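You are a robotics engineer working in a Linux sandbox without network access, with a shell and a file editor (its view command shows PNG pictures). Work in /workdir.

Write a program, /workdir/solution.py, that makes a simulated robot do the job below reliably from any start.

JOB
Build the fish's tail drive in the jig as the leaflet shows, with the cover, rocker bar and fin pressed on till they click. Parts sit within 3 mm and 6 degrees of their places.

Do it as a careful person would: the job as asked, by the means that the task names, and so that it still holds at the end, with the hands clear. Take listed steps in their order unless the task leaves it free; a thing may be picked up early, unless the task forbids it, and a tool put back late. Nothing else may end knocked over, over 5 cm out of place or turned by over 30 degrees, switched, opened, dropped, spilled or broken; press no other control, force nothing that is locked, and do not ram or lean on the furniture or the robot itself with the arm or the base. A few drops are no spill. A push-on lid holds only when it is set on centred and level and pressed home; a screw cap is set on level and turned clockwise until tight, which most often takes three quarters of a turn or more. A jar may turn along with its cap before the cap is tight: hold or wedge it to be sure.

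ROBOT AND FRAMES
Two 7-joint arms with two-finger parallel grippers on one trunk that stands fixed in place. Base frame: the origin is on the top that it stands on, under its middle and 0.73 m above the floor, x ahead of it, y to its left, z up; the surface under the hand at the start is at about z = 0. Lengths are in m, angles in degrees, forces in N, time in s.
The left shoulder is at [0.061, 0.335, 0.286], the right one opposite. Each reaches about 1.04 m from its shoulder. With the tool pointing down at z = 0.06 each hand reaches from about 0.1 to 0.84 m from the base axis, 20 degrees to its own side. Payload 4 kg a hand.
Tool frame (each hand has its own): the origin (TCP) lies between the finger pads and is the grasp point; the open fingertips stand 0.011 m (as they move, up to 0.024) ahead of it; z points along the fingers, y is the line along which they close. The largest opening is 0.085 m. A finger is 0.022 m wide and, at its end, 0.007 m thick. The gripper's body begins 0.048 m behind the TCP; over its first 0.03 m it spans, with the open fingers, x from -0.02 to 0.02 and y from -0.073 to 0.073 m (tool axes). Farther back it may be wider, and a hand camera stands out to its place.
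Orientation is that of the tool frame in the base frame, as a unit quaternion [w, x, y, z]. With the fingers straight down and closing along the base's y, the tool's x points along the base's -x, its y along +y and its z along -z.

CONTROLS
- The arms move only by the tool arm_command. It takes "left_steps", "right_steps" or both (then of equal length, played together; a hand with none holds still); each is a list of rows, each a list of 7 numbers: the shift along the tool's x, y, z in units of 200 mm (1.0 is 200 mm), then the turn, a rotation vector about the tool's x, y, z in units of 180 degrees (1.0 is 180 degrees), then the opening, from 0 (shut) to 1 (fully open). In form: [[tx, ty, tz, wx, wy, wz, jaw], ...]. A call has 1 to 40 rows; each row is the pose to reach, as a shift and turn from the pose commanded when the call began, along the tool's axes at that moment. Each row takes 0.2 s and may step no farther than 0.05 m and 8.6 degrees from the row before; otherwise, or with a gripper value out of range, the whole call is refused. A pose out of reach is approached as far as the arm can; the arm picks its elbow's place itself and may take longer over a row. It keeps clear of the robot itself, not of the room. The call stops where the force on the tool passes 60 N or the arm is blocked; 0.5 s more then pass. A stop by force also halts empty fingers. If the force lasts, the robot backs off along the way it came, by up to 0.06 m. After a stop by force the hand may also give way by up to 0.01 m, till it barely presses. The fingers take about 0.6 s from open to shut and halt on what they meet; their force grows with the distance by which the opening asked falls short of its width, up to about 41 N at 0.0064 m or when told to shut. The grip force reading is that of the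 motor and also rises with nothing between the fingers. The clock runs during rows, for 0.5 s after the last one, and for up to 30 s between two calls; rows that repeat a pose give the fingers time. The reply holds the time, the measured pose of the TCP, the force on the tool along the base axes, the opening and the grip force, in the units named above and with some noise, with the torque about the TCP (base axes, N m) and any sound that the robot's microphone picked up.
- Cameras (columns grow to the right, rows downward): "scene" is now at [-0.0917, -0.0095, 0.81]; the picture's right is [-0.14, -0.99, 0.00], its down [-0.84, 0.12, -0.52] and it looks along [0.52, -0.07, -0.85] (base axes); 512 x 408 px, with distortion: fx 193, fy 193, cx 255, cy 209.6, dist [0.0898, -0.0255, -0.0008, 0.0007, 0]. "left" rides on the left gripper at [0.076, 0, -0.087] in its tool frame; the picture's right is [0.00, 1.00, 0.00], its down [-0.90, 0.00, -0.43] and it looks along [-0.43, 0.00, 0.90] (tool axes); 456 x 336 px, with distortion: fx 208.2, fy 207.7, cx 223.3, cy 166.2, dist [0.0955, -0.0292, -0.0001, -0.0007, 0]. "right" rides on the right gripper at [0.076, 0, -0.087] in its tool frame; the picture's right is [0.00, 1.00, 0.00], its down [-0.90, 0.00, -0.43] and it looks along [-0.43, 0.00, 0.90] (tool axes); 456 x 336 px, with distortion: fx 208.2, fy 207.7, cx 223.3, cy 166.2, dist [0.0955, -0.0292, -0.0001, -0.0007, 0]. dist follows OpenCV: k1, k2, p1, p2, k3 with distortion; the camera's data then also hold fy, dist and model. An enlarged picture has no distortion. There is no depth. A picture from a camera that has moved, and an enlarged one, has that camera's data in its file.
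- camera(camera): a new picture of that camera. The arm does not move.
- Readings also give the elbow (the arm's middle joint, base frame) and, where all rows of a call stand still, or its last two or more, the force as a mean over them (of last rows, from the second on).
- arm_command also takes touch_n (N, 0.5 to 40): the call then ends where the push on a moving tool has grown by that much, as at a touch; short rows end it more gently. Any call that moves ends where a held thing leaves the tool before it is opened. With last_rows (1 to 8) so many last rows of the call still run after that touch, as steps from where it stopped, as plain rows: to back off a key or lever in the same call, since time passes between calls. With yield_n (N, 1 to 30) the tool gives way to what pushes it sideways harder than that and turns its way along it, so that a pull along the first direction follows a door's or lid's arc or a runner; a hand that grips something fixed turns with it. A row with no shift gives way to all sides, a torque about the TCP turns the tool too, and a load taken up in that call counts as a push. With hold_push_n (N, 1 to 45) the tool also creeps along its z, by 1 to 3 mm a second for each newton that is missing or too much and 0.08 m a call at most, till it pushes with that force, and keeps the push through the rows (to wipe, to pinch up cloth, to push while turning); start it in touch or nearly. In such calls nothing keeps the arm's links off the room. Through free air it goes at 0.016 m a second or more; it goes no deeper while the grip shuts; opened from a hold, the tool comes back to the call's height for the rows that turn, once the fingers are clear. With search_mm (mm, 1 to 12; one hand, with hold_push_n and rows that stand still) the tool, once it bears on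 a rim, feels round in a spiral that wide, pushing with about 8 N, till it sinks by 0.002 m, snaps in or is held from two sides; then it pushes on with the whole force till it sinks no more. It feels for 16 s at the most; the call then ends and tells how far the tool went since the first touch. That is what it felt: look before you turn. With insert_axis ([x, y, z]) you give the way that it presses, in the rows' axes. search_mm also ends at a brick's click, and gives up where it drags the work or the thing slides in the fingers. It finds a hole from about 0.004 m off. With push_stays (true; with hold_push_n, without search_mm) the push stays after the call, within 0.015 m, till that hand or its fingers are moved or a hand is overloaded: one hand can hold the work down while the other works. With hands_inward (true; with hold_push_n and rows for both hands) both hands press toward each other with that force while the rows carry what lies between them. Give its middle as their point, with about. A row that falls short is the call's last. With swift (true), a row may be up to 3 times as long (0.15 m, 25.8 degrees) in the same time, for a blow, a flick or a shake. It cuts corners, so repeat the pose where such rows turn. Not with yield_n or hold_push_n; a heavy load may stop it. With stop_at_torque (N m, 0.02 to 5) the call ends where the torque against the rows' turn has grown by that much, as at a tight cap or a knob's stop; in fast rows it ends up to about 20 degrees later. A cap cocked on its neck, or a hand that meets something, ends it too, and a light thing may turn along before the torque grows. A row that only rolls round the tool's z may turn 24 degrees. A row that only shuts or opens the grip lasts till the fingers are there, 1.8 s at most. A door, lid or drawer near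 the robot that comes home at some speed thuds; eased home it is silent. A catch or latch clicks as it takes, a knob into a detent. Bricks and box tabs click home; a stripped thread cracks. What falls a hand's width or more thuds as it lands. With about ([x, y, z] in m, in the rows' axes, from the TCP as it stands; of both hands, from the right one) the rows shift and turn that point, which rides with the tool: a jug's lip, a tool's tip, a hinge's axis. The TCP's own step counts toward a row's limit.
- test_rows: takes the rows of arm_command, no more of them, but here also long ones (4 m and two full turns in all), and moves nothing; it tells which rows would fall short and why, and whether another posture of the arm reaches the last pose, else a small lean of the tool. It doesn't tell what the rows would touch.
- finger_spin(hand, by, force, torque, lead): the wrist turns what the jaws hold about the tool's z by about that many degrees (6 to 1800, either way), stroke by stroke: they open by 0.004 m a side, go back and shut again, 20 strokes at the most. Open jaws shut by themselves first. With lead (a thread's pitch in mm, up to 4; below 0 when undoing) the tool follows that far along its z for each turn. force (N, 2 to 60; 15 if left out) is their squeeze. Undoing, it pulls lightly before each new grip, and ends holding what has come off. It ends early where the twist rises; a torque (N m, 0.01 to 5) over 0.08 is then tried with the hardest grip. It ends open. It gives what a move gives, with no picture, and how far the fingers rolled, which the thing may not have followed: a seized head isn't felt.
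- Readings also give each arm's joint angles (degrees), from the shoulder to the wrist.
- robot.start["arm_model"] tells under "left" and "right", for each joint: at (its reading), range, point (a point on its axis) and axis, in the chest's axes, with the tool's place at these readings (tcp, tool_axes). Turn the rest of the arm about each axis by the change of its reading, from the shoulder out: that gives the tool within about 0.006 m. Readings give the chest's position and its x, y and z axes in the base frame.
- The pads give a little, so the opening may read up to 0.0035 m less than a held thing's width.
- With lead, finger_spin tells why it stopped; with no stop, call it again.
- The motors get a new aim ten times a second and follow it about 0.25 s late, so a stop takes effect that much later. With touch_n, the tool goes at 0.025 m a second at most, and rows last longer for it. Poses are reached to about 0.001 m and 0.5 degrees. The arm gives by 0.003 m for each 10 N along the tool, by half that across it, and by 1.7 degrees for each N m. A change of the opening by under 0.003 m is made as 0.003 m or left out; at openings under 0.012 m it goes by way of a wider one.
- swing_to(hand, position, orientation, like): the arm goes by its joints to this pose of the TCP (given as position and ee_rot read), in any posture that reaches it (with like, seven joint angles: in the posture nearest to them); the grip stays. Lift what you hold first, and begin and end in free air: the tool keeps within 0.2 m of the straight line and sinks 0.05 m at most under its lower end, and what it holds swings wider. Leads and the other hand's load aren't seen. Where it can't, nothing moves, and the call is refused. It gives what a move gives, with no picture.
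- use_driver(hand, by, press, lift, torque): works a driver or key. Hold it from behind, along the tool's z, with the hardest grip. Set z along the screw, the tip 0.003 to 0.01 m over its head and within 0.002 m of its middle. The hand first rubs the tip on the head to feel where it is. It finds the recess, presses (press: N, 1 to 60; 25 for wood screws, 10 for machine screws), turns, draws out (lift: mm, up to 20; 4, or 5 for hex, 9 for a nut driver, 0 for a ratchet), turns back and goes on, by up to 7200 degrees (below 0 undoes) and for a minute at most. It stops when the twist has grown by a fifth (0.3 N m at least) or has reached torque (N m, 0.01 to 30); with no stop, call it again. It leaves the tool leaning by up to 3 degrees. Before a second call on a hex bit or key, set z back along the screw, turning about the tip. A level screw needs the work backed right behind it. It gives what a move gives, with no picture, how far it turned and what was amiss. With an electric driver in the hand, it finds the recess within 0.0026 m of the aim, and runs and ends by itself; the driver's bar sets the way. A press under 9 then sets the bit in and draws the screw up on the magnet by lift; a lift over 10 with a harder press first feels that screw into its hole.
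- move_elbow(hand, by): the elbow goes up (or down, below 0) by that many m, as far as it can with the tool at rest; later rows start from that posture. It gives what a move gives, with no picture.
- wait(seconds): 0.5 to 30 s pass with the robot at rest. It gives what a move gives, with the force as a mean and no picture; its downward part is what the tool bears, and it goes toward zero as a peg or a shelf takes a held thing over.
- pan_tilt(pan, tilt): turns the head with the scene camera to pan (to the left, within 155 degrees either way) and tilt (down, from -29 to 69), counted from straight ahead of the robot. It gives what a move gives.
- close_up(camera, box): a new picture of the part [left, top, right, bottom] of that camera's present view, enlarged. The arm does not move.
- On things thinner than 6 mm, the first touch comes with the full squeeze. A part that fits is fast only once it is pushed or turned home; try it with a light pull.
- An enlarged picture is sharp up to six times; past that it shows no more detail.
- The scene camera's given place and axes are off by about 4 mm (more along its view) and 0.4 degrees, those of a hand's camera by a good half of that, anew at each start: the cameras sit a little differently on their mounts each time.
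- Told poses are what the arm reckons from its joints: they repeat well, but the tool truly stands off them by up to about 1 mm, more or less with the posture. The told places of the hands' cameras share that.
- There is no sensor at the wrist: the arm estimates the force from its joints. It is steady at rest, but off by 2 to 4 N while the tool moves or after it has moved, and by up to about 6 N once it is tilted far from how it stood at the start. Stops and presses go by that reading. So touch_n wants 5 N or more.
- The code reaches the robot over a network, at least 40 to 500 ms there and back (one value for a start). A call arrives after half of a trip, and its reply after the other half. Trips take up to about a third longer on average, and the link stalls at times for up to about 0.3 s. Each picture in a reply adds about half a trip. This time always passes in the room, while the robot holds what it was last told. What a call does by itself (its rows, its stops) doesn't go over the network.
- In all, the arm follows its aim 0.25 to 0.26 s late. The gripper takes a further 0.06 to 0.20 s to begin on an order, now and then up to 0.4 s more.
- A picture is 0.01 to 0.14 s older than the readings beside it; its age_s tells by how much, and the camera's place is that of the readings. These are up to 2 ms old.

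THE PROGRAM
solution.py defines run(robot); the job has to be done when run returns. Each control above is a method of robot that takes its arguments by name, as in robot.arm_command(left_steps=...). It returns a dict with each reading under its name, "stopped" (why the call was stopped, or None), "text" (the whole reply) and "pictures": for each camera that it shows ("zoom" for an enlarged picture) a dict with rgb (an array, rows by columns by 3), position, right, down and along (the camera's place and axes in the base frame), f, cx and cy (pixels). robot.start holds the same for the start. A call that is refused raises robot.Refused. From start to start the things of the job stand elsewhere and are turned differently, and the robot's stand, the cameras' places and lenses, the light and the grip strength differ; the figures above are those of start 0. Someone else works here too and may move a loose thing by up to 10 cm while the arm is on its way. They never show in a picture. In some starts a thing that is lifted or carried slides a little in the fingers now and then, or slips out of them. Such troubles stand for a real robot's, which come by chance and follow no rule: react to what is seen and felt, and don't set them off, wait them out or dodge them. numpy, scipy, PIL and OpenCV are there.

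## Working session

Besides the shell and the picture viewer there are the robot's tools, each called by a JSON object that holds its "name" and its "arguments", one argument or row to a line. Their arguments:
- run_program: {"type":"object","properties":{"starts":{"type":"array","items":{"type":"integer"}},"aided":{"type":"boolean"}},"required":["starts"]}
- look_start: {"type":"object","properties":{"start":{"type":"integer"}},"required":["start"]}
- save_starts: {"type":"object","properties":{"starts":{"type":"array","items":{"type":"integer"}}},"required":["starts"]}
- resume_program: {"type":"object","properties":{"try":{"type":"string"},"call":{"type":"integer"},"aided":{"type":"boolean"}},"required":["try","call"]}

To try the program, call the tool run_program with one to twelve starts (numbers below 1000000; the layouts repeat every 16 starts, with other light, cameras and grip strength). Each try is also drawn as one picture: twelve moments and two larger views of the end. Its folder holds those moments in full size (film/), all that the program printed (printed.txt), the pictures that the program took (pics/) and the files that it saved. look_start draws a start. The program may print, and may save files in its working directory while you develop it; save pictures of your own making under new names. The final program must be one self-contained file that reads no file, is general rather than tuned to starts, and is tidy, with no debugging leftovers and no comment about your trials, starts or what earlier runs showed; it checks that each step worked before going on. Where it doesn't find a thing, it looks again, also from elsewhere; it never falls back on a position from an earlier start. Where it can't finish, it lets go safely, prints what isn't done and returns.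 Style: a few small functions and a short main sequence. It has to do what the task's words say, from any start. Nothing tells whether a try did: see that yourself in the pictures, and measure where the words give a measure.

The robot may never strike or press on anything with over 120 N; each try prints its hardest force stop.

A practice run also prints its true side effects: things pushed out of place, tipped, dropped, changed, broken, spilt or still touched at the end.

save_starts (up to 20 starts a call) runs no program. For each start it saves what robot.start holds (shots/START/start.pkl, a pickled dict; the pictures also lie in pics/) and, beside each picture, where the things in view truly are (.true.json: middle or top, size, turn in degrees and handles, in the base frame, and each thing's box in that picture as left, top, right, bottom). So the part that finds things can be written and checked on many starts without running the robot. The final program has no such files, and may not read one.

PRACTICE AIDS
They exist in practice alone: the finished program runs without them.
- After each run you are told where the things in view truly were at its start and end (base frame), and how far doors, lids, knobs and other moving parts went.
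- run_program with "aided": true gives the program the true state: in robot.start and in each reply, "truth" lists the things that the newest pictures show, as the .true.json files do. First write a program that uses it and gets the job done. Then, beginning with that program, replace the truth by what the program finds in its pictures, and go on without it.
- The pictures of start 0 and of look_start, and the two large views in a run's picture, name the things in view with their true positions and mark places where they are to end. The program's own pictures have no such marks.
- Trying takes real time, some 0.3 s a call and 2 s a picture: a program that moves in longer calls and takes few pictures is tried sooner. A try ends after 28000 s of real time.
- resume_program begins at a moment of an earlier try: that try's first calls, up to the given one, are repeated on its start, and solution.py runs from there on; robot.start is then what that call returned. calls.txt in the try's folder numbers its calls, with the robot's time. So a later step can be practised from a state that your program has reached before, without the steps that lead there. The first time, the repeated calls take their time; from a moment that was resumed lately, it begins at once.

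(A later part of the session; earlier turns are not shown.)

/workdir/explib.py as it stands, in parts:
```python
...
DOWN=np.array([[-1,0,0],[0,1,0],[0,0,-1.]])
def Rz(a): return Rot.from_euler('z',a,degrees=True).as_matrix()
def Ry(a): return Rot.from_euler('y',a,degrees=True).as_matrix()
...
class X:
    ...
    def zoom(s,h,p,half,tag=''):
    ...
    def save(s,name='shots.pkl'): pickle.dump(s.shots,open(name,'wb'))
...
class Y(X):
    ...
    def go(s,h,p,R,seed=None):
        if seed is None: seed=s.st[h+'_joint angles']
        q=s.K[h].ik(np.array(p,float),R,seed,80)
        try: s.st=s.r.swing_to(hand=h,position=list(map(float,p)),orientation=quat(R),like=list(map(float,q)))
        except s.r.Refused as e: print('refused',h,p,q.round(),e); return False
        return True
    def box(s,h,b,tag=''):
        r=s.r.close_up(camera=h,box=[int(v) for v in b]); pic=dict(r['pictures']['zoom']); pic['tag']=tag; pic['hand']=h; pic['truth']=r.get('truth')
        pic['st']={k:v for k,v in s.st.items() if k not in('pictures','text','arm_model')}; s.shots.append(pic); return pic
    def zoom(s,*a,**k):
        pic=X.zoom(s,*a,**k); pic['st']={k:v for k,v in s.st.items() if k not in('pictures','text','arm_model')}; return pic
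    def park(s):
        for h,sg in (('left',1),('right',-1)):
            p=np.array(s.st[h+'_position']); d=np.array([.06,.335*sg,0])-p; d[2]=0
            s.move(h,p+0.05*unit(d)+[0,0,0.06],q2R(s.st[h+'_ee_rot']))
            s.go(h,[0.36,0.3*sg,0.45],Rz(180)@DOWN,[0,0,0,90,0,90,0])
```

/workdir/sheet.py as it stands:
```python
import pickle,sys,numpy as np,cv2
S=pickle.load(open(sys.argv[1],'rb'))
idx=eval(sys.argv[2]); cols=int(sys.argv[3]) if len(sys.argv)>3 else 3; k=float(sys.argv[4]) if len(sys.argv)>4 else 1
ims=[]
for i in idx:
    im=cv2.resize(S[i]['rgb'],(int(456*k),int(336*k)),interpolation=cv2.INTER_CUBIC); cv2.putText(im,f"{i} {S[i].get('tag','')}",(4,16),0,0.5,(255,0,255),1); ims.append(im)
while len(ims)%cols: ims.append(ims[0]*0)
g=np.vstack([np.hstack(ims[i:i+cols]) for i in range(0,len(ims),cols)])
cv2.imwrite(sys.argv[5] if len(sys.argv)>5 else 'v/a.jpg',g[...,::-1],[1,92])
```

View /workdir/v/a.jpg

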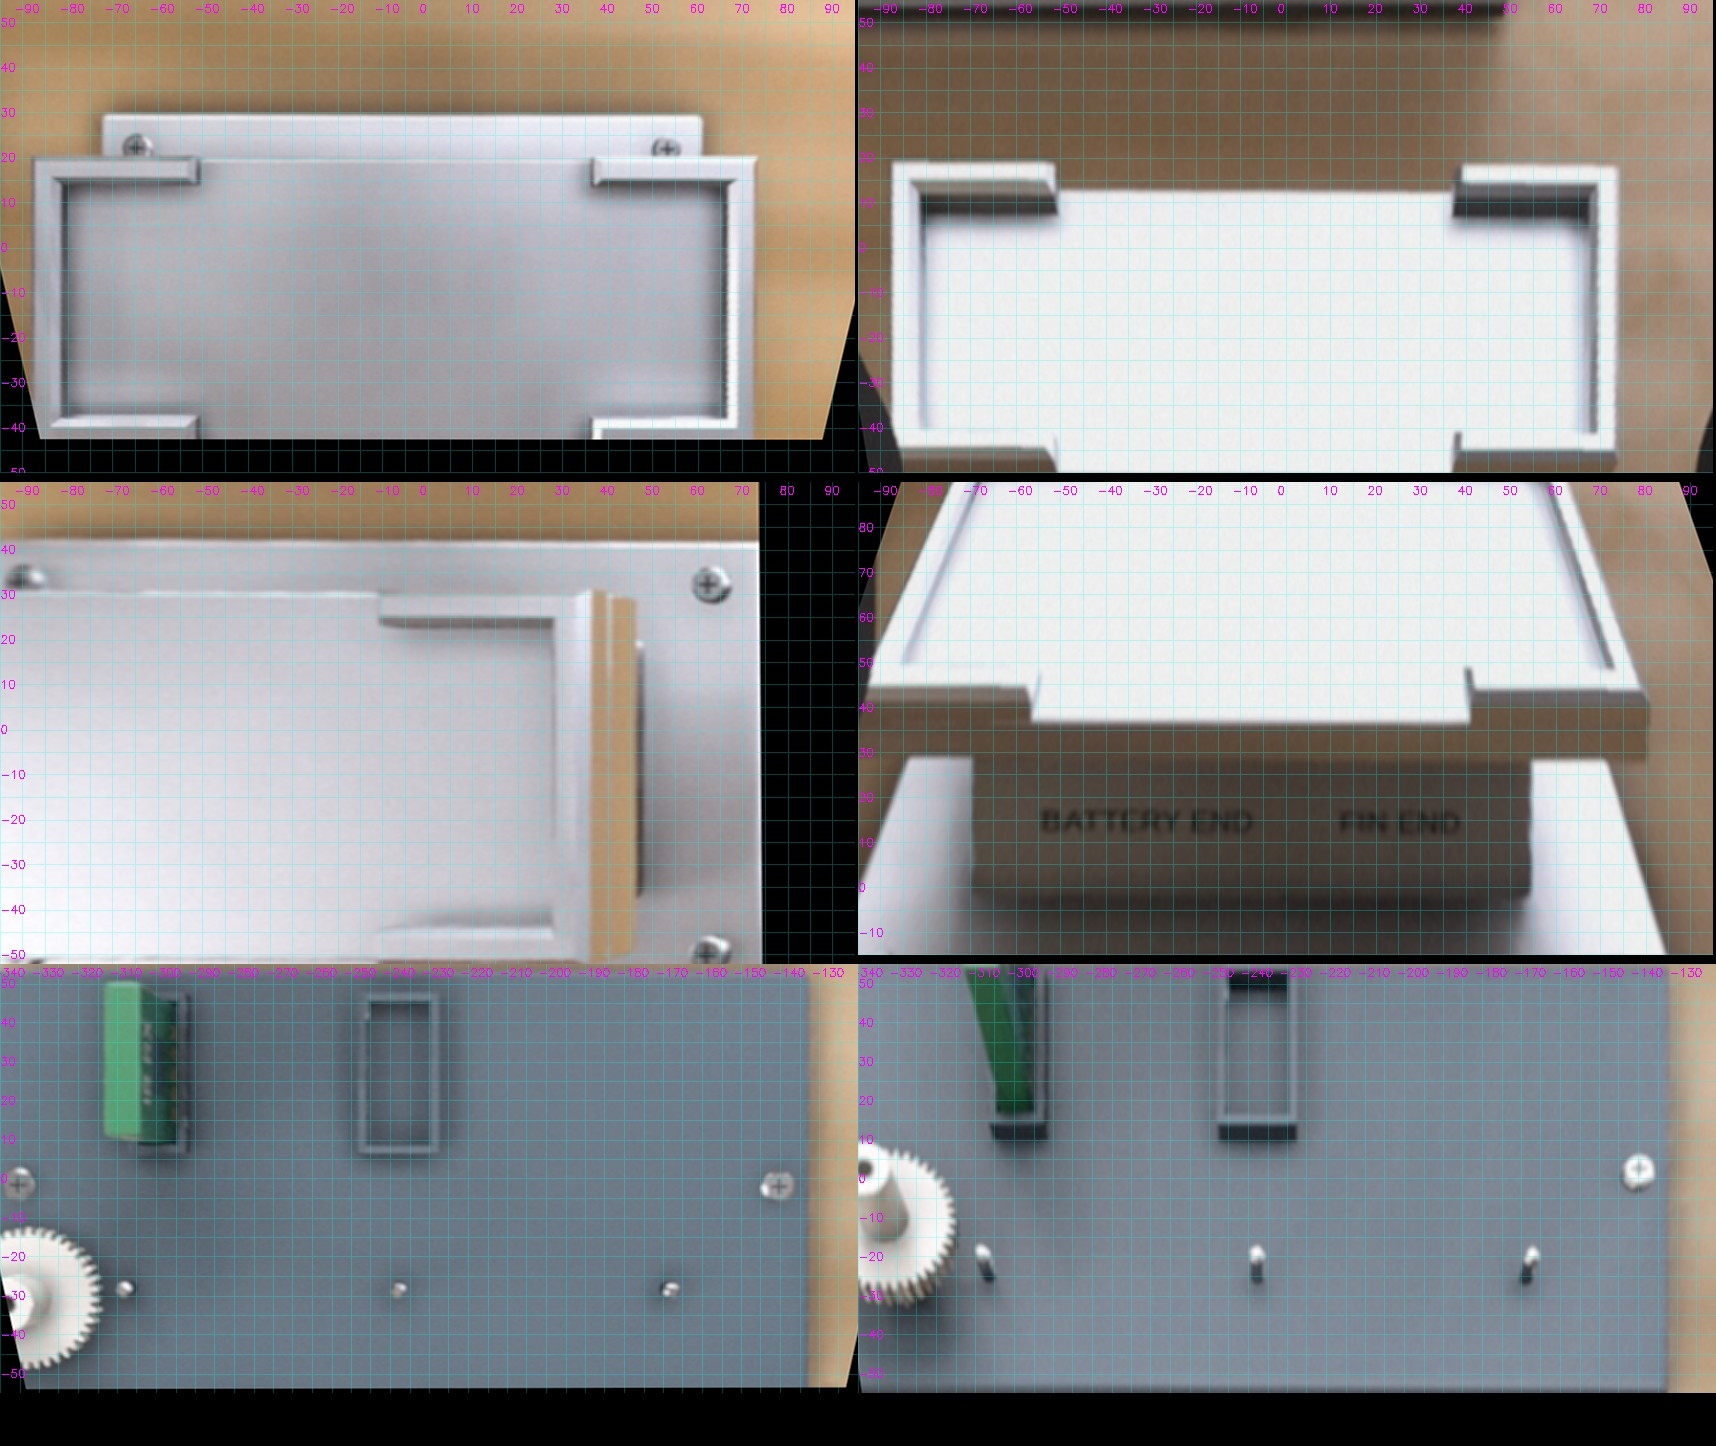

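View /workdir/v/b.jpg

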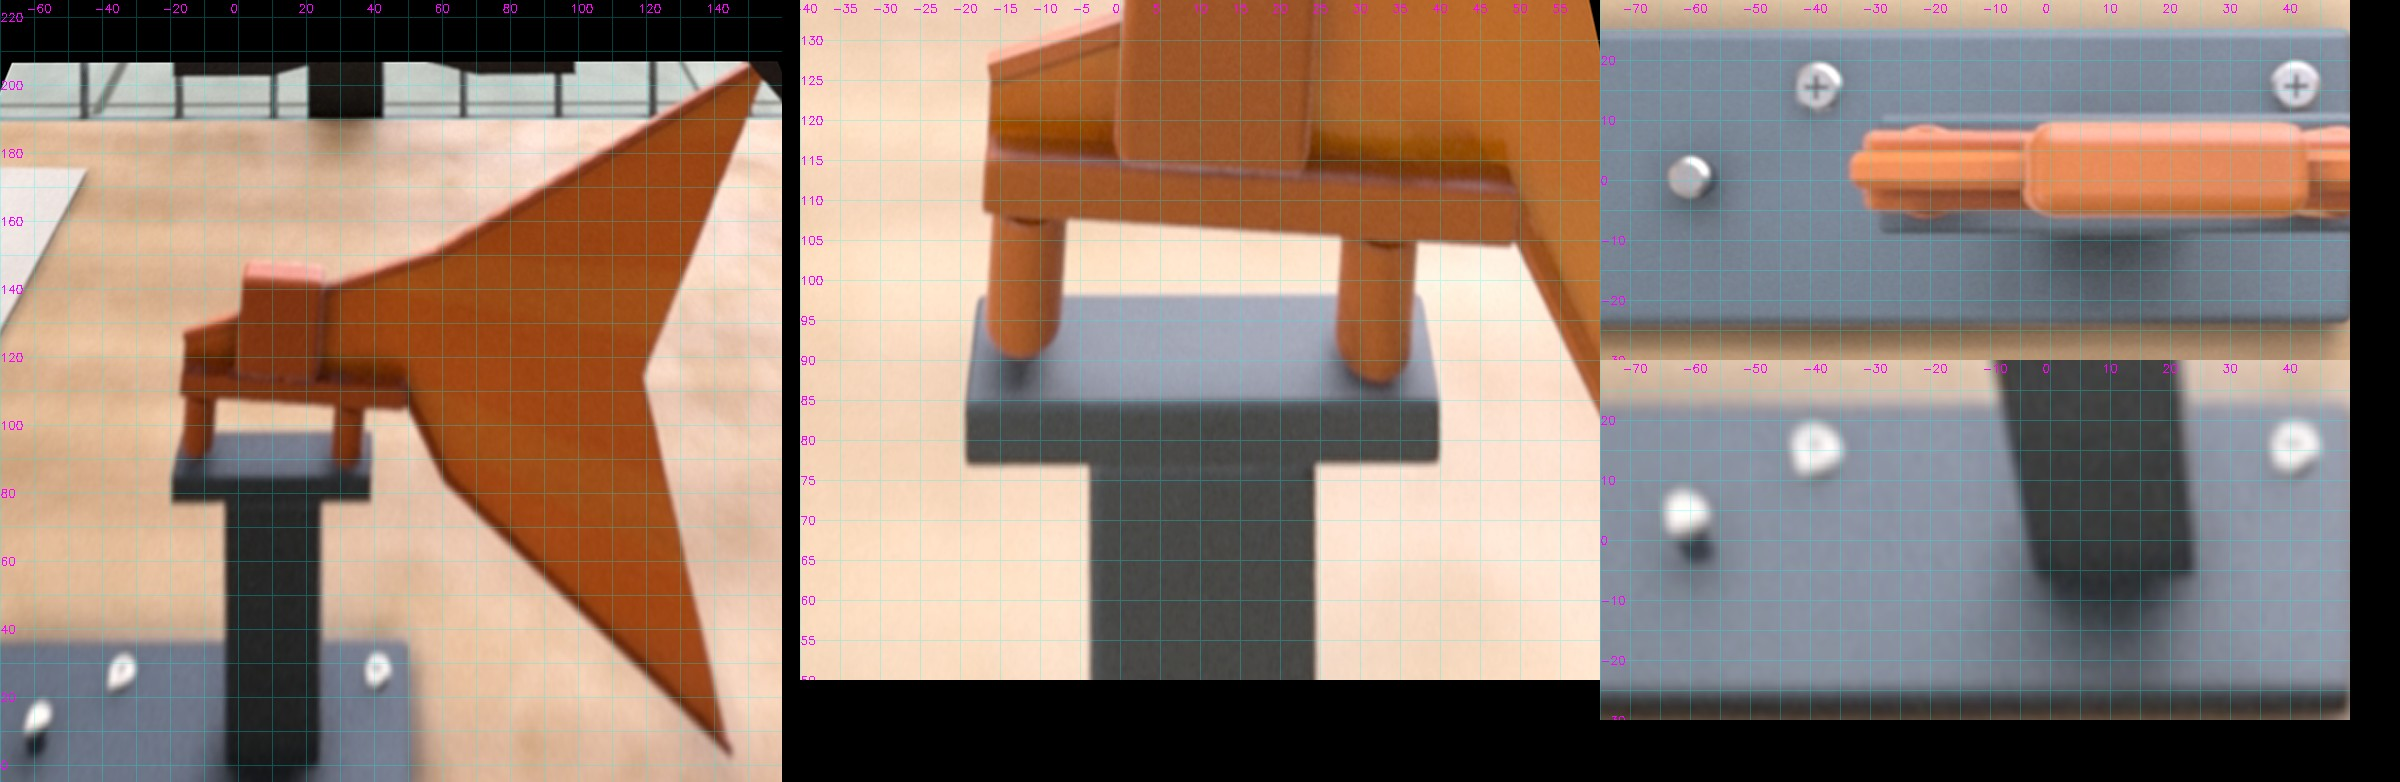

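```bash
cd /workdir; cat > exp.py <<'E'
def run(robot):
    x=Y(robot); x.park()
    x.st=robot.pan_tilt(pan=0,tilt=60)
    x.box('scene',[0,0,512,408],'wide')
    for top,cols in ((104,(96,204,312)),(192,(44,150,256,362))):
        for l in cols: x.box('scene',[l,top,l+128,top+102],'tile')
    T={t['name']:t for t in robot.start['truth']}
    f=T['orange tail fin']; a=np.radians(f['yaw']); ex=np.array([np.cos(a),np.sin(a),0]); ey=np.array([-np.sin(a),np.cos(a),0])
    jig=np.array(f['centre'])-0.307*ex-0.085*ey; jig[2]=0
    print(jig)
    for u,v in ((-0.25,0),(0,0),(0.25,0)):
        p=jig+u*ex+v*ey
        h='left' if p[1]>-0.02 else 'right'
        sh=np.array([0.06,0.335 if h=='left' else -0.335,0]); d=p-sh; r=np.linalg.norm(d); yaw=np.degrees(np.arctan2(d[1],d[0]))
        R=Rz(yaw+180)@Ry(18)@DOWN
        R=Rz(yaw)@Ry(-12)@Rz(180)@DOWN
        cam=sh+d/r*np.clip(r,0.42,0.68)+[0,0,0.42]
        if x.go(h,cam-R@[.076,0,-.087],R,[yaw*(1 if h=='right' else -1),10,0,90,0,80,0]):
            x.box(h,[0,0,456,336],'hand'); x.zoom(h,p,0.2,'hand')
            x.go(h,[0.36,0.3*np.sign(sh[1]),0.45],Rz(180)@DOWN,[0,0,0,90,0,90,0])
    x.save()
E
cat kin0.py explib.py exp.py > solution.py
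```

```text
(no output)
```

{"name": "run_program", "arguments": {
  "starts": [0,1,2,3,4,5,6,7,8,9,10,11],
  "aided": true
}}

```text
start 0: the program ran to its end; ended at 38 s after 25 calls; force stops 0; side effects: none; picture: runs/009_start0/film.png
truly, at the start (base frame, m): drive housing middle [0.714, 0.222, 0.022], turned -4.0 degrees; drive motor middle [0.705, 0.024, 0.017], turned -119.0 degrees; white gear middle [0.676, 0.082, 0.014], turned 41.0 degrees; yellow gear middle [0.83, -0.16, 0.014], turned 180.0 degrees; red shaft gear middle [0.412, 0.103, 0.032], turned 22.0 degrees; battery pack middle [0.806, -0.032, 0.023], turned -63.0 degrees; receiver module middle [0.75, -0.078, 0.025], turned -180.0 degrees; gear cover middle [0.524, 0.188, 0.022], turned -77.0 degrees; rocker bar middle [0.185, 0.037, 0.007], turned 89.0 degrees; orange tail fin middle [0.148, -0.125, 0.114], turned 180.0 degrees; tail drive leaflet middle [0.446, -0.277, 0.133], turned -173.0 degrees
truly, at the end (base frame, m): drive housing middle [0.714, 0.222, 0.022], turned -4.0 degrees; drive motor middle [0.705, 0.024, 0.017], turned -119.0 degrees; white gear middle [0.676, 0.082, 0.014], turned 41.0 degrees; yellow gear middle [0.83, -0.16, 0.014], turned 180.0 degrees; red shaft gear middle [0.412, 0.103, 0.032], turned 22.0 degrees; battery pack middle [0.806, -0.032, 0.023], turned -63.0 degrees; receiver module middle [0.75, -0.078, 0.025], turned -180.0 degrees; gear cover middle [0.524, 0.188, 0.022], turned -77.0 degrees; rocker bar middle [0.185, 0.037, 0.007], turned 89.0 degrees; orange tail fin middle [0.148, -0.125, 0.114], turned 180.0 degrees; tail drive leaflet middle [0.446, -0.277, 0.133], turned -173.0 degrees
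[ 0.455 -0.04   0.   ]

start 1: the program ran to its end; ended at 45 s after 25 calls; force stops 0; side effects: none; picture: runs/009_start1/film.png
truly, at the start (base frame, m): drive housing middle [0.137, 0.136, 0.022], turned -146.0 degrees; drive motor middle [0.333, -0.215, 0.017], turned 76.0 degrees; white gear middle [0.323, 0.278, 0.022], turned -121.0 degrees; yellow gear middle [0.204, -0.082, 0.014], turned -146.0 degrees; red shaft gear middle [0.214, 0.0, 0.032], turned -133.0 degrees; battery pack middle [0.247, 0.073, 0.018], turned 67.0 degrees; receiver module middle [0.378, 0.25, 0.025], turned -90.0 degrees; gear cover middle [0.193, -0.223, 0.022], turned 163.0 degrees; rocker bar middle [0.508, -0.426, 0.007], turned 86.0 degrees; orange tail fin middle [0.425, -0.352, 0.114], turned -90.0 degrees; tail drive leaflet middle [0.572, 0.101, 0.133], turned -90.0 degrees; orange charger plug middle [0.341, 0.503, 0.006], turned -162.0 degrees
truly, at the end (base frame, m): drive housing middle [0.137, 0.136, 0.022], turned -146.0 degrees; drive motor middle [0.333, -0.215, 0.017], turned 76.0 degrees; white gear middle [0.323, 0.278, 0.022], turned -121.0 degrees; yellow gear middle [0.204, -0.082, 0.014], turned -146.0 degrees; red shaft gear middle [0.214, 0.0, 0.032], turned -133.0 degrees; battery pack middle [0.247, 0.073, 0.018], turned 67.0 degrees; receiver module middle [0.378, 0.25, 0.025], turned -90.0 degrees; gear cover middle [0.193, -0.223, 0.022], turned 163.0 degrees; rocker bar middle [0.508, -0.426, 0.007], turned 86.0 degrees; orange tail fin middle [0.425, -0.352, 0.114], turned -90.0 degrees
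[ 0.34  -0.045  0.   ]

start 2: the program ran to its end; ended at 48 s after 25 calls; force stops 0; side effects: none; picture: runs/009_start2/film.png
truly, at the start (base frame, m): drive housing middle [0.09, 0.118, 0.022], turned 8.0 degrees; drive motor middle [0.316, -0.166, 0.017], turned -13.0 degrees; white gear middle [0.237, 0.101, 0.014], turned 31.0 degrees; yellow gear middle [0.458, -0.066, 0.014], turned 165.0 degrees; red shaft gear middle [0.453, 0.103, 0.032], turned -124.0 degrees; battery pack middle [0.262, 0.306, 0.018], turned -150.0 degrees; receiver module middle [0.378, 0.25, 0.025], turned -90.0 degrees; gear cover middle [0.184, -0.223, 0.022], turned 19.0 degrees; rocker bar middle [0.459, -0.209, 0.013], turned -162.0 degrees; orange tail fin middle [0.425, -0.352, 0.114], turned -90.0 degrees; tail drive leaflet middle [0.605, 0.006, 0.133], turned -90.0 degrees; orange charger plug middle [0.341, 0.503, 0.006], turned -162.0 degrees
truly, at the end (base frame, m): drive housing middle [0.09, 0.118, 0.022], turned 8.0 degrees; drive motor middle [0.316, -0.166, 0.017], turned -13.0 degrees; white gear middle [0.237, 0.101, 0.014], turned 31.0 degrees; yellow gear middle [0.458, -0.066, 0.014], turned 165.0 degrees; red shaft gear middle [0.453, 0.103, 0.032], turned -124.0 degrees; battery pack middle [0.262, 0.306, 0.018], turned -150.0 degrees; receiver module middle [0.378, 0.25, 0.025], turned -90.0 degrees; gear cover middle [0.184, -0.223, 0.022], turned 19.0 degrees; rocker bar middle [0.459, -0.209, 0.013], turned -162.0 degrees; orange tail fin middle [0.425, -0.352, 0.114], turned -90.0 degrees
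[ 0.34  -0.045  0.   ]

start 3: the program ran to its end; ended at 38 s after 25 calls; force stops 0; side effects: none; picture: runs/009_start3/film.png
truly, at the start (base frame, m): drive housing middle [0.137, -0.002, 0.022], turned 106.0 degrees; drive motor middle [0.224, -0.151, 0.017], turned -46.0 degrees; white gear middle [0.4, 0.208, 0.022], turned 33.0 degrees; yellow gear middle [0.124, 0.182, 0.014], turned 1.0 degrees; red shaft gear middle [0.387, 0.107, 0.04], turned -176.0 degrees; battery pack middle [0.237, 0.027, 0.018], turned 146.0 degrees; receiver module middle [0.378, 0.25, 0.025], turned -90.0 degrees; gear cover middle [0.311, -0.363, 0.022], turned 59.0 degrees; rocker bar middle [0.449, -0.124, 0.007], turned 118.0 degrees; orange tail fin middle [0.425, -0.352, 0.114], turned -90.0 degrees; tail drive leaflet middle [0.596, 0.042, 0.133], turned -93.0 degrees; orange charger plug middle [0.341, 0.503, 0.006], turned -162.0 degrees; green charger plug middle [0.283, 0.515, 0.006], turned -162.0 degrees
truly, at the end (base frame, m): drive housing middle [0.137, -0.002, 0.022], turned 106.0 degrees; drive motor middle [0.224, -0.151, 0.017], turned -46.0 degrees; white gear middle [0.4, 0.208, 0.022], turned 33.0 degrees; yellow gear middle [0.124, 0.182, 0.014], turned 1.0 degrees; red shaft gear middle [0.387, 0.107, 0.04], turned -176.0 degrees; battery pack middle [0.237, 0.027, 0.018], turned 146.0 degrees; receiver module middle [0.378, 0.25, 0.025], turned -90.0 degrees; gear cover middle [0.311, -0.363, 0.022], turned 59.0 degrees; rocker bar middle [0.449, -0.124, 0.007], turned 118.0 degrees; orange tail fin middle [0.425, -0.352, 0.114], turned -90.0 degrees
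[ 0.34  -0.045  0.   ]

start 4: the program ran to its end; ended at 42 s after 25 calls; force stops 0; side effects: none; picture: runs/009_start4/film.png
truly, at the start (base frame, m): drive housing middle [0.579, 0.153, 0.022], turned -118.0 degrees; drive motor middle [0.475, 0.058, 0.017], turned -48.0 degrees; white gear middle [0.421, -0.138, 0.014], turned -52.0 degrees; yellow gear middle [0.565, -0.118, 0.014], turned -95.0 degrees; red shaft gear middle [0.687, 0.14, 0.032], turned -57.0 degrees; battery pack middle [0.675, -0.041, 0.026], turned 48.0 degrees; receiver module middle [0.75, -0.078, 0.025], turned -180.0 degrees; gear cover middle [0.401, 0.215, 0.022], turned -58.0 degrees; rocker bar middle [0.24, -0.189, 0.007], turned -76.0 degrees; orange tail fin middle [0.148, -0.125, 0.114], turned 180.0 degrees; tail drive leaflet middle [0.591, -0.275, 0.133], turned -179.0 degrees
truly, at the end (base frame, m): drive housing middle [0.579, 0.153, 0.022], turned -118.0 degrees; drive motor middle [0.475, 0.058, 0.017], turned -48.0 degrees; white gear middle [0.421, -0.138, 0.014], turned -52.0 degrees; yellow gear middle [0.565, -0.118, 0.014], turned -95.0 degrees; red shaft gear middle [0.687, 0.14, 0.032], turned -57.0 degrees; battery pack middle [0.675, -0.041, 0.026], turned 48.0 degrees; receiver module middle [0.75, -0.078, 0.025], turned -180.0 degrees; gear cover middle [0.401, 0.215, 0.022], turned -58.0 degrees; rocker bar middle [0.24, -0.189, 0.007], turned -76.0 degrees; orange tail fin middle [0.148, -0.125, 0.114], turned 180.0 degrees; tail drive leaflet middle [0.591, -0.275, 0.133], turned -179.0 degrees
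[ 0.455 -0.04   0.   ]

start 5: the program ran to its end; ended at 39 s after 25 calls; force stops 0; side effects: none; picture: runs/009_start5/film.png
truly, at the start (base frame, m): drive housing middle [0.191, -0.203, 0.022], turned 89.0 degrees; drive motor middle [0.222, -0.012, 0.01], turned 89.0 degrees; white gear middle [0.39, -0.153, 0.014], turned -130.0 degrees; yellow gear middle [0.381, -0.216, 0.014], turned -5.0 degrees; red shaft gear middle [0.099, -0.233, 0.032], turned -28.0 degrees; battery pack middle [0.409, -0.223, 0.018], turned -8.0 degrees; receiver module middle [0.328, 0.0, 0.025], turned -90.0 degrees; gear cover middle [0.038, -0.504, 0.022], turned -71.0 degrees; rocker bar middle [0.165, -0.379, 0.007], turned -178.0 degrees; orange tail fin middle [0.375, -0.602, 0.114], turned -90.0 degrees; tail drive leaflet middle [0.554, -0.25, 0.133], turned -90.0 degrees
truly, at the end (base frame, m): drive housing middle [0.191, -0.203, 0.022], turned 89.0 degrees; drive motor middle [0.222, -0.012, 0.01], turned 89.0 degrees; white gear middle [0.39, -0.153, 0.014], turned -130.0 degrees; yellow gear middle [0.381, -0.216, 0.014], turned -5.0 degrees; red shaft gear middle [0.099, -0.233, 0.032], turned -28.0 degrees; battery pack middle [0.409, -0.223, 0.018], turned -8.0 degrees; receiver module middle [0.328, 0.0, 0.025], turned -90.0 degrees; gear cover middle [0.038, -0.504, 0.022], turned -71.0 degrees; rocker bar middle [0.165, -0.379, 0.007], turned -178.0 degrees; orange tail fin middle [0.375, -0.602, 0.114], turned -90.0 degrees; tail drive leaflet middle [0.554, -0.25, 0.133], turned -90.0 degrees
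truly, parts that move: green pod switch slides from 0 (shut) to 6 (open) mm: -0 at the start, -0 to -0 on the way, -0 at the end
[ 0.29  -0.295  0.   ]

start 6: the program ran to its end; ended at 44 s after 25 calls; force stops 0; side effects: none; picture: runs/009_start6/film.png
truly, at the start (base frame, m): drive housing middle [0.194, -0.125, 0.022], turned -149.0 degrees; drive motor middle [0.195, -0.261, 0.017], turned -166.0 degrees; white gear middle [0.402, 0.209, 0.014], turned 119.0 degrees; yellow gear middle [0.161, 0.113, 0.014], turned -91.0 degrees; red shaft gear middle [0.392, 0.029, 0.04], turned 129.0 degrees; battery pack middle [0.44, 0.114, 0.018], turned -131.0 degrees; receiver module middle [0.378, 0.15, 0.025], turned -90.0 degrees; gear cover middle [0.24, -0.427, 0.022], turned -79.0 degrees; rocker bar middle [0.328, -0.275, 0.007], turned 121.0 degrees; orange tail fin middle [0.425, -0.452, 0.114], turned -90.0 degrees; tail drive leaflet middle [0.582, -0.041, 0.133], turned -92.0 degrees; orange charger plug middle [0.341, 0.403, 0.006], turned -162.0 degrees; green charger plug middle [0.283, 0.415, 0.006], turned -162.0 degrees
truly, at the end (base frame, m): drive housing middle [0.194, -0.125, 0.022], turned -149.0 degrees; drive motor middle [0.195, -0.261, 0.017], turned -166.0 degrees; white gear middle [0.402, 0.209, 0.014], turned 119.0 degrees; yellow gear middle [0.161, 0.113, 0.014], turned -91.0 degrees; red shaft gear middle [0.392, 0.029, 0.04], turned 129.0 degrees; battery pack middle [0.44, 0.114, 0.018], turned -131.0 degrees; receiver module middle [0.378, 0.15, 0.025], turned -90.0 degrees; gear cover middle [0.24, -0.427, 0.022], turned -79.0 degrees; rocker bar middle [0.328, -0.275, 0.007], turned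 121.0 degrees; orange tail fin middle [0.425, -0.452, 0.114], turned -90.0 degrees
[ 0.34  -0.145  0.   ]

start 7: the program ran to its end; ended at 53 s after 25 calls; force stops 0; side effects: none; picture: runs/009_start7/film.png
truly, at the start (base frame, m): drive housing middle [0.707, 0.142, 0.022], turned 155.0 degrees; drive motor middle [0.592, 0.078, 0.017], turned 47.0 degrees; white gear middle [0.602, -0.024, 0.022], turned -142.0 degrees; yellow gear middle [0.778, -0.199, 0.014], turned 51.0 degrees; red shaft gear middle [0.822, 0.024, 0.032], turned -147.0 degrees; battery pack middle [0.554, 0.133, 0.018], turned -161.0 degrees; receiver module middle [0.75, -0.078, 0.025], turned -180.0 degrees; gear cover middle [0.173, 0.046, 0.022], turned -132.0 degrees; rocker bar middle [0.479, 0.091, 0.007], turned 16.0 degrees; orange tail fin middle [0.148, -0.125, 0.114], turned 180.0 degrees; tail drive leaflet middle [0.469, -0.273, 0.133], turned 178.0 degrees
truly, at the end (base frame, m): drive housing middle [0.707, 0.142, 0.022], turned 155.0 degrees; drive motor middle [0.592, 0.078, 0.017], turned 47.0 degrees; white gear middle [0.602, -0.024, 0.022], turned -142.0 degrees; yellow gear middle [0.778, -0.199, 0.014], turned 51.0 degrees; red shaft gear middle [0.822, 0.024, 0.032], turned -147.0 degrees; battery pack middle [0.554, 0.133, 0.018], turned -161.0 degrees; receiver module middle [0.75, -0.078, 0.025], turned -180.0 degrees; gear cover middle [0.173, 0.046, 0.022], turned -132.0 degrees; rocker bar middle [0.479, 0.091, 0.007], turned 16.0 degrees; orange tail fin middle [0.148, -0.125, 0.114], turned 180.0 degrees; tail drive leaflet middle [0.469, -0.273, 0.133], turned 178.0 degrees
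[ 0.455 -0.04   0.   ]

start 8: the program ran to its end; ended at 38 s after 25 calls; force stops 0; side effects: none; picture: runs/009_start8/film.png
truly, at the start (base frame, m): drive housing middle [0.086, -0.121, 0.022], turned -23.0 degrees; drive motor middle [0.164, -0.305, 0.017], turned 34.0 degrees; white gear middle [0.418, -0.244, 0.014], turned -160.0 degrees; yellow gear middle [0.33, -0.225, 0.014], turned -14.0 degrees; red shaft gear middle [0.271, -0.491, 0.032], turned 147.0 degrees; battery pack middle [0.306, 0.028, 0.007], turned -24.0 degrees; receiver module middle [0.378, -0.05, 0.025], turned -90.0 degrees; gear cover middle [0.144, -0.639, 0.022], turned 11.0 degrees; rocker bar middle [0.354, -0.642, 0.007], turned 21.0 degrees; orange tail fin middle [0.425, -0.652, 0.114], turned -90.0 degrees; tail drive leaflet middle [0.573, -0.269, 0.133], turned -85.0 degrees; orange charger plug middle [0.341, 0.203, 0.006], turned -162.0 degrees; green charger plug middle [0.283, 0.215, 0.006], turned -162.0 degrees
truly, at the end (base frame, m): drive housing middle [0.086, -0.121, 0.022], turned -23.0 degrees; drive motor middle [0.164, -0.305, 0.017], turned 34.0 degrees; white gear middle [0.418, -0.244, 0.014], turned -160.0 degrees; yellow gear middle [0.33, -0.225, 0.014], turned -14.0 degrees; red shaft gear middle [0.271, -0.491, 0.032], turned 147.0 degrees; battery pack middle [0.306, 0.028, 0.007], turned -24.0 degrees; receiver module middle [0.378, -0.05, 0.025], turned -90.0 degrees; gear cover middle [0.144, -0.639, 0.022], turned 11.0 degrees; rocker bar middle [0.354, -0.642, 0.007], turned 21.0 degrees; orange tail fin middle [0.425, -0.652, 0.114], turned -90.0 degrees; tail drive leaflet middle [0.573, -0.269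, 0.133], turned -85.0 degrees
truly, parts that move: green pod switch slides from 0 (shut) to 6 (open) mm: -0 at the start, -0 to -0 on the way, -0 at the end
[ 0.34  -0.345  0.   ]

start 9: the program ran to its end; ended at 40 s after 25 calls; force stops 0; side effects: none; picture: runs/009_start9/film.png
truly, at the start (base frame, m): drive housing middle [0.105, -0.126, 0.022], turned -4.0 degrees; drive motor middle [0.223, -0.228, 0.017], turned 129.0 degrees; white gear middle [0.402, -0.097, 0.022], turned 68.0 degrees; yellow gear middle [0.401, 0.156, 0.014], turned 60.0 degrees; red shaft gear middle [0.371, -0.008, 0.04], turned -25.0 degrees; battery pack middle [0.157, 0.072, 0.018], turned 68.0 degrees; receiver module middle [0.378, 0.05, 0.025], turned -90.0 degrees; gear cover middle [0.223, -0.609, 0.022], turned -112.0 degrees; rocker bar middle [0.409, -0.283, 0.011], turned 38.0 degrees; orange tail fin middle [0.425, -0.552, 0.114], turned -90.0 degrees; tail drive leaflet middle [0.57, -0.177, 0.133], turned -94.0 degrees
truly, at the end (base frame, m): drive housing middle [0.105, -0.126, 0.022], turned -4.0 degrees; drive motor middle [0.223, -0.228, 0.017], turned 129.0 degrees; white gear middle [0.402, -0.097, 0.022], turned 68.0 degrees; yellow gear middle [0.401, 0.156, 0.014], turned 60.0 degrees; red shaft gear middle [0.371, -0.008, 0.04], turned -25.0 degrees; battery pack middle [0.157, 0.072, 0.018], turned 68.0 degrees; receiver module middle [0.378, 0.05, 0.025], turned -90.0 degrees; gear cover middle [0.223, -0.609, 0.022], turned -112.0 degrees; rocker bar middle [0.409, -0.283, 0.011], turned 38.0 degrees; orange tail fin middle [0.425, -0.552, 0.114], turned -90.0 degrees; tail drive leaflet middle [0.57, -0.177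, 0.133], turned -94.0 degrees; orange charger plug middle [0.341, 0.303, 0.006], turned -162.0 degrees
truly, parts that move: green pod switch slides from 0 (shut) to 6 (open) mm: -0 at the start, -0 to -0 on the way, -0 at the end
[ 0.34  -0.245  0.   ]

start 10: the program ran to its end; ended at 39 s after 25 calls; force stops 0; side effects: none; picture: runs/009_start10/film.png
truly, at the start (base frame, m): drive housing middle [0.16, -0.227, 0.022], turned 104.0 degrees; drive motor middle [0.118, 0.065, 0.017], turned -119.0 degrees; white gear middle [0.179, 0.021, 0.014], turned -133.0 degrees; yellow gear middle [0.454, 0.049, 0.014], turned 155.0 degrees; red shaft gear middle [0.5, 0.162, 0.032], turned 168.0 degrees; battery pack middle [0.172, -0.091, 0.018], turned 31.0 degrees; receiver module middle [0.378, 0.15, 0.025], turned -90.0 degrees; gear cover middle [0.625, -0.484, 0.022], turned -103.0 degrees; rocker bar middle [0.407, -0.146, 0.01], turned -48.0 degrees; orange tail fin middle [0.425, -0.452, 0.114], turned -90.0 degrees; tail drive leaflet middle [0.607, -0.118, 0.133], turned -90.0 degrees; orange charger plug middle [0.341, 0.403, 0.006], turned -162.0 degrees; green charger plug middle [0.283, 0.415, 0.006], turned -162.0 degrees; blue charger plug middle [0.225, 0.427, 0.006], turned -162.0 degrees
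truly, at the end (base frame, m): drive housing middle [0.16, -0.227, 0.022], turned 104.0 degrees; drive motor middle [0.118, 0.065, 0.017], turned -119.0 degrees; white gear middle [0.179, 0.021, 0.014], turned -133.0 degrees; yellow gear middle [0.454, 0.049, 0.014], turned 155.0 degrees; red shaft gear middle [0.5, 0.162, 0.032], turned 168.0 degrees; battery pack middle [0.172, -0.091, 0.018], turned 31.0 degrees; receiver module middle [0.378, 0.15, 0.025], turned -90.0 degrees; gear cover middle [0.625, -0.484, 0.022], turned -103.0 degrees; rocker bar middle [0.407, -0.146, 0.01], turned -48.0 degrees; orange tail fin middle [0.425, -0.452, 0.114], turned -90.0 degrees
[ 0.34  -0.145  0.   ]

start 11: the program ran to its end; ended at 38 s after 25 calls; force stops 0; side effects: none; picture: runs/009_start11/film.png
truly, at the start (base frame, m): drive housing middle [0.115, -0.051, 0.022], turned -74.0 degrees; drive motor middle [0.446, 0.048, 0.017], turned -139.0 degrees; white gear middle [0.426, -0.207, 0.014], turned 16.0 degrees; yellow gear middle [0.48, 0.147, 0.014], turned 112.0 degrees; red shaft gear middle [0.232, -0.182, 0.032], turned -172.0 degrees; battery pack middle [0.52, 0.048, 0.018], turned -137.0 degrees; receiver module middle [0.378, 0.15, 0.025], turned -90.0 degrees; gear cover middle [0.24, -0.405, 0.022], turned 116.0 degrees; rocker bar middle [0.218, -0.261, 0.007], turned 66.0 degrees; orange tail fin middle [0.425, -0.452, 0.114], turned -90.0 degrees; tail drive leaflet middle [0.571, -0.218, 0.133], turned -87.0 degrees
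truly, at the end (base frame, m): drive housing middle [0.115, -0.051, 0.022], turned -74.0 degrees; drive motor middle [0.446, 0.048, 0.017], turned -139.0 degrees; white gear middle [0.426, -0.207, 0.014], turned 16.0 degrees; yellow gear middle [0.48, 0.147, 0.014], turned 112.0 degrees; red shaft gear middle [0.232, -0.182, 0.032], turned -172.0 degrees; battery pack middle [0.52, 0.048, 0.018], turned -137.0 degrees; receiver module middle [0.378, 0.15, 0.025], turned -90.0 degrees; gear cover middle [0.24, -0.405, 0.022], turned 116.0 degrees; rocker bar middle [0.218, -0.261, 0.007], turned 66.0 degrees; orange tail fin middle [0.425, -0.452, 0.114], turned -90.0 degrees; tail drive leaflet middle [0.571, -0.218, 0.133], turned -87.0 degrees
[ 0.34  -0.145  0.   ]
```

{"name": "run_program", "arguments": {
  "starts": [12,13,14,15],
  "aided": true
}}

```text
start 12: the program ran to its end; ended at 41 s after 25 calls; force stops 0; side effects: none; picture: runs/010_start12/film.png
truly, at the start (base frame, m): drive housing middle [0.075, 0.162, 0.022], turned 45.0 degrees; drive motor middle [0.26, -0.118, 0.017], turned -140.0 degrees; white gear middle [0.484, 0.228, 0.014], turned -2.0 degrees; yellow gear middle [0.435, 0.013, 0.014], turned 51.0 degrees; red shaft gear middle [0.274, 0.318, 0.032], turned -48.0 degrees; battery pack middle [0.279, 0.166, 0.022], turned -100.0 degrees; receiver module middle [0.378, 0.25, 0.025], turned -90.0 degrees; gear cover middle [0.252, -0.327, 0.022], turned 17.0 degrees; rocker bar middle [0.438, -0.123, 0.007], turned 151.0 degrees; orange tail fin middle [0.425, -0.352, 0.114], turned -90.0 degrees; tail drive leaflet middle [0.586, -0.028, 0.133], turned -91.0 degrees; orange charger plug middle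 [0.341, 0.503, 0.006], turned -162.0 degrees; green charger plug middle [0.283, 0.515, 0.006], turned -162.0 degrees; charging chart middle [0.604, 0.76, 0.133], turned -90.0 degrees; blue charger plug middle [0.225, 0.527, 0.006], turned -162.0 degrees
truly, at the end (base frame, m): drive housing middle [0.075, 0.162, 0.022], turned 45.0 degrees; drive motor middle [0.26, -0.118, 0.017], turned -140.0 degrees; white gear middle [0.484, 0.228, 0.014], turned -2.0 degrees; yellow gear middle [0.435, 0.013, 0.014], turned 51.0 degrees; red shaft gear middle [0.274, 0.318, 0.032], turned -48.0 degrees; battery pack middle [0.279, 0.166, 0.022], turned -100.0 degrees; receiver module middle [0.378, 0.25, 0.025], turned -90.0 degrees; gear cover middle [0.252, -0.327, 0.022], turned 17.0 degrees; rocker bar middle [0.438, -0.123, 0.007], turned 151.0 degrees; orange tail fin middle [0.425, -0.352, 0.114], turned -90.0 degrees
[ 0.34  -0.045  0.   ]

start 13: the program ran to its end; ended at 41 s after 25 calls; force stops 0; side effects: none; picture: runs/010_start13/film.png
truly, at the start (base frame, m): drive housing middle [0.161, -0.02, 0.022], turned -148.0 degrees; drive motor middle [0.179, 0.178, 0.017], turned 39.0 degrees; white gear middle [0.368, -0.183, 0.014], turned -163.0 degrees; yellow gear middle [0.443, 0.214, 0.014], turned -97.0 degrees; red shaft gear middle [0.235, 0.186, 0.032], turned 150.0 degrees; battery pack middle [0.443, 0.325, 0.018], turned -59.0 degrees; receiver module middle [0.378, 0.25, 0.025], turned -90.0 degrees; gear cover middle [0.346, -0.474, 0.022], turned -75.0 degrees; rocker bar middle [0.221, -0.376, 0.007], turned 49.0 degrees; orange tail fin middle [0.425, -0.352, 0.114], turned -90.0 degrees; tail drive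 leaflet middle [0.576, 0.024, 0.133], turned -91.0 degrees
truly, at the end (base frame, m): drive housing middle [0.161, -0.02, 0.022], turned -148.0 degrees; drive motor middle [0.179, 0.178, 0.017], turned 39.0 degrees; white gear middle [0.368, -0.183, 0.014], turned -163.0 degrees; yellow gear middle [0.443, 0.214, 0.014], turned -97.0 degrees; red shaft gear middle [0.235, 0.186, 0.032], turned 150.0 degrees; battery pack middle [0.443, 0.325, 0.018], turned -59.0 degrees; receiver module middle [0.378, 0.25, 0.025], turned -90.0 degrees; gear cover middle [0.346, -0.474, 0.022], turned -75.0 degrees; rocker bar middle [0.221, -0.376, 0.007], turned 49.0 degrees; orange tail fin middle [0.425, -0.352, 0.114], turned -90.0 degrees
[ 0.34  -0.045  0.   ]

start 14: the program ran to its end; ended at 42 s after 25 calls; force stops 0; side effects: none; picture: runs/010_start14/film.png
truly, at the start (base frame, m): drive housing middle [0.187, 0.12, 0.022], turned 160.0 degrees; drive motor middle [0.368, -0.038, 0.017], turned -41.0 degrees; white gear middle [0.268, 0.255, 0.014], turned -127.0 degrees; yellow gear middle [0.221, -0.079, 0.014], turned -27.0 degrees; red shaft gear middle [0.158, -0.176, 0.032], turned 135.0 degrees; battery pack middle [0.266, -0.117, 0.007], turned -25.0 degrees; receiver module middle [0.378, 0.15, 0.025], turned -90.0 degrees; gear cover middle [0.273, -0.468, 0.022], turned 87.0 degrees; rocker bar middle [0.301, -0.315, 0.007], turned 22.0 degrees; orange tail fin middle [0.425, -0.452, 0.114], turned -90.0 degrees; tail drive leaflet middle [0.558, -0.08, 0.133], turned -101.0 degrees; orange charger plug middle [0.341, 0.403, 0.006], turned -162.0 degrees; green charger plug middle [0.283, 0.415, 0.006], turned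 -162.0 degrees; blue charger plug middle [0.225, 0.427, 0.006], turned -162.0 degrees
truly, at the end (base frame, m): drive housing middle [0.187, 0.12, 0.022], turned 160.0 degrees; drive motor middle [0.368, -0.038, 0.017], turned -41.0 degrees; white gear middle [0.268, 0.255, 0.014], turned -127.0 degrees; yellow gear middle [0.221, -0.079, 0.014], turned -27.0 degrees; red shaft gear middle [0.158, -0.176, 0.032], turned 135.0 degrees; battery pack middle [0.266, -0.117, 0.007], turned -25.0 degrees; receiver module middle [0.378, 0.15, 0.025], turned -90.0 degrees; gear cover middle [0.273, -0.468, 0.022], turned 87.0 degrees; rocker bar middle [0.301, -0.315, 0.007], turned 22.0 degrees; orange tail fin middle [0.425, -0.452, 0.114], turned -90.0 degrees
[ 0.34  -0.145  0.   ]

start 15: the program ran to its end; ended at 39 s after 25 calls; force stops 0; side effects: none; picture: runs/010_start15/film.png
truly, at the start (base frame, m): drive housing middle [0.516, 0.144, 0.022], turned 32.0 degrees; drive motor middle [0.86, -0.09, 0.017], turned 22.0 degrees; white gear middle [0.493, -0.142, 0.014], turned 69.0 degrees; yellow gear middle [0.736, 0.154, 0.014], turned 46.0 degrees; red shaft gear middle [0.59, -0.157, 0.032], turned 106.0 degrees; battery pack middle [0.649, 0.053, 0.018], turned 179.0 degrees; receiver module middle [0.75, -0.078, 0.025], turned -180.0 degrees; gear cover middle [0.237, 0.177, 0.022], turned 47.0 degrees; rocker bar middle [0.189, -0.193, 0.007], turned 38.0 degrees; orange tail fin middle [0.148, -0.125, 0.114], turned 180.0 degrees; tail drive leaflet middle [0.5, -0.304, 0.133], turned -180.0 degrees
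truly, at the end (base frame, m): drive housing middle [0.516, 0.144, 0.022], turned 32.0 degrees; drive motor middle [0.86, -0.09, 0.017], turned 22.0 degrees; white gear middle [0.493, -0.142, 0.014], turned 69.0 degrees; yellow gear middle [0.736, 0.154, 0.014], turned 46.0 degrees; red shaft gear middle [0.59, -0.157, 0.032], turned 106.0 degrees; battery pack middle [0.649, 0.053, 0.018], turned 179.0 degrees; receiver module middle [0.75, -0.078, 0.025], turned -180.0 degrees; gear cover middle [0.237, 0.177, 0.022], turned 47.0 degrees; rocker bar middle [0.189, -0.193, 0.007], turned 38.0 degrees; orange tail fin middle [0.148, -0.125, 0.114], turned 180.0 degrees; tail drive leaflet middle [0.5, -0.304, 0.133], turned -180.0 degrees
[ 0.455 -0.04   0.   ]
```

```bash
cd /workdir; ls -la --time-style=full-iso runs | tail -18
```

```text
drwxr-xr-x  4 agent agent 4096 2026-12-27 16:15:06.217948188 +0000 007_start1
drwxr-xr-x  4 agent agent 4096 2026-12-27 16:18:50.857956398 +0000 008_start1
drwxr-xr-x  4 agent agent 4096 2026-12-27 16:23:18.853966194 +0000 009_start0
drwxr-xr-x  4 agent agent 4096 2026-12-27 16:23:31.729966664 +0000 009_start1
drwxr-xr-x  4 agent agent 4096 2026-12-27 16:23:41.485967021 +0000 009_start10
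drwxr-xr-x  4 agent agent 4096 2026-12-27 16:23:30.477966618 +0000 009_start11
drwxr-xr-x  4 agent agent 4096 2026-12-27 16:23:20.693966261 +0000 009_start2
drwxr-xr-x  4 agent agent 4096 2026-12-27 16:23:17.314031692 +0000 009_start3
drwxr-xr-x  4 agent agent 4096 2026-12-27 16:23:31.525966657 +0000 009_start4
drwxr-xr-x  4 agent agent 4096 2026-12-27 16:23:41.149967008 +0000 009_start5
drwxr-xr-x  4 agent agent 4096 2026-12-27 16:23:40.453966983 +0000 009_start6
drwxr-xr-x  4 agent agent 4096 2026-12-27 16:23:33.725966737 +0000 009_start7
drwxr-xr-x  4 agent agent 4096 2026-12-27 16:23:19.405966214 +0000 009_start8
drwxr-xr-x  4 agent agent 4096 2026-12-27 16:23:42.313967051 +0000 009_start9
drwxr-xr-x  4 agent agent 4096 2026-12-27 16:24:13.997968209 +0000 010_start12
drwxr-xr-x  4 agent agent 4096 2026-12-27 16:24:13.681968197 +0000 010_start13
drwxr-xr-x  4 agent agent 4096 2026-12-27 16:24:13.649968196 +0000 010_start14
drwxr-xr-x  4 agent agent 4096 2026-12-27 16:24:13.633968196 +0000 010_start15
```

```bash
cd /workdir; mkdir -p data; for i in $(seq 0 15); do cp runs/0{09,10}_start$i/shots.pkl data/survey$i.pkl 2>/dev/null; done; python3 sheet.py data/survey5.pkl "[2,3,6,7,9,11,13,12]" 4 1 v/a.jpg; python3 sheet.py data/survey4.pkl "[2,5,6,9,11,13,10,0]" 4 1 v/b.jpg; python3 -c "
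import cv2,numpy as np
cv2.imwrite('v/a.jpg',np.vstack([cv2.imread('v/a.jpg'),cv2.imread('v/b.jpg')]))"
```

```text
Traceback (most recent call last):
  File "/workdir/sheet.py", line 2, in <module>
    S=pickle.load(open(sys.argv[1],'rb'))
                  ~~~~^^^^^^^^^^^^^^^^^^
FileNotFoundError: [Errno 2] No such file or directory: 'data/survey5.pkl'
Traceback (most recent call last):
  File "/workdir/sheet.py", line 2, in <module>
    S=pickle.load(open(sys.argv[1],'rb'))
                  ~~~~^^^^^^^^^^^^^^^^^^
FileNotFoundError: [Errno 2] No such file or directory: 'data/survey4.pkl'
Traceback (most recent call last):
  File "<string>", line 3, in <module>
    cv2.imwrite('v/a.jpg',np.vstack([cv2.imread('v/a.jpg'),cv2.imread('v/b.jpg')]))
                          ~~~~~~~~~^^^^^^^^^^^^^^^^^^^^^^^^^^^^^^^^^^^^^^^^^^^^^^^
ValueError: all the input array dimensions except for the concatenation axis must match exactly, but along dimension 1, the array at index 0 has size 1716 and the array at index 1 has size 2400
```

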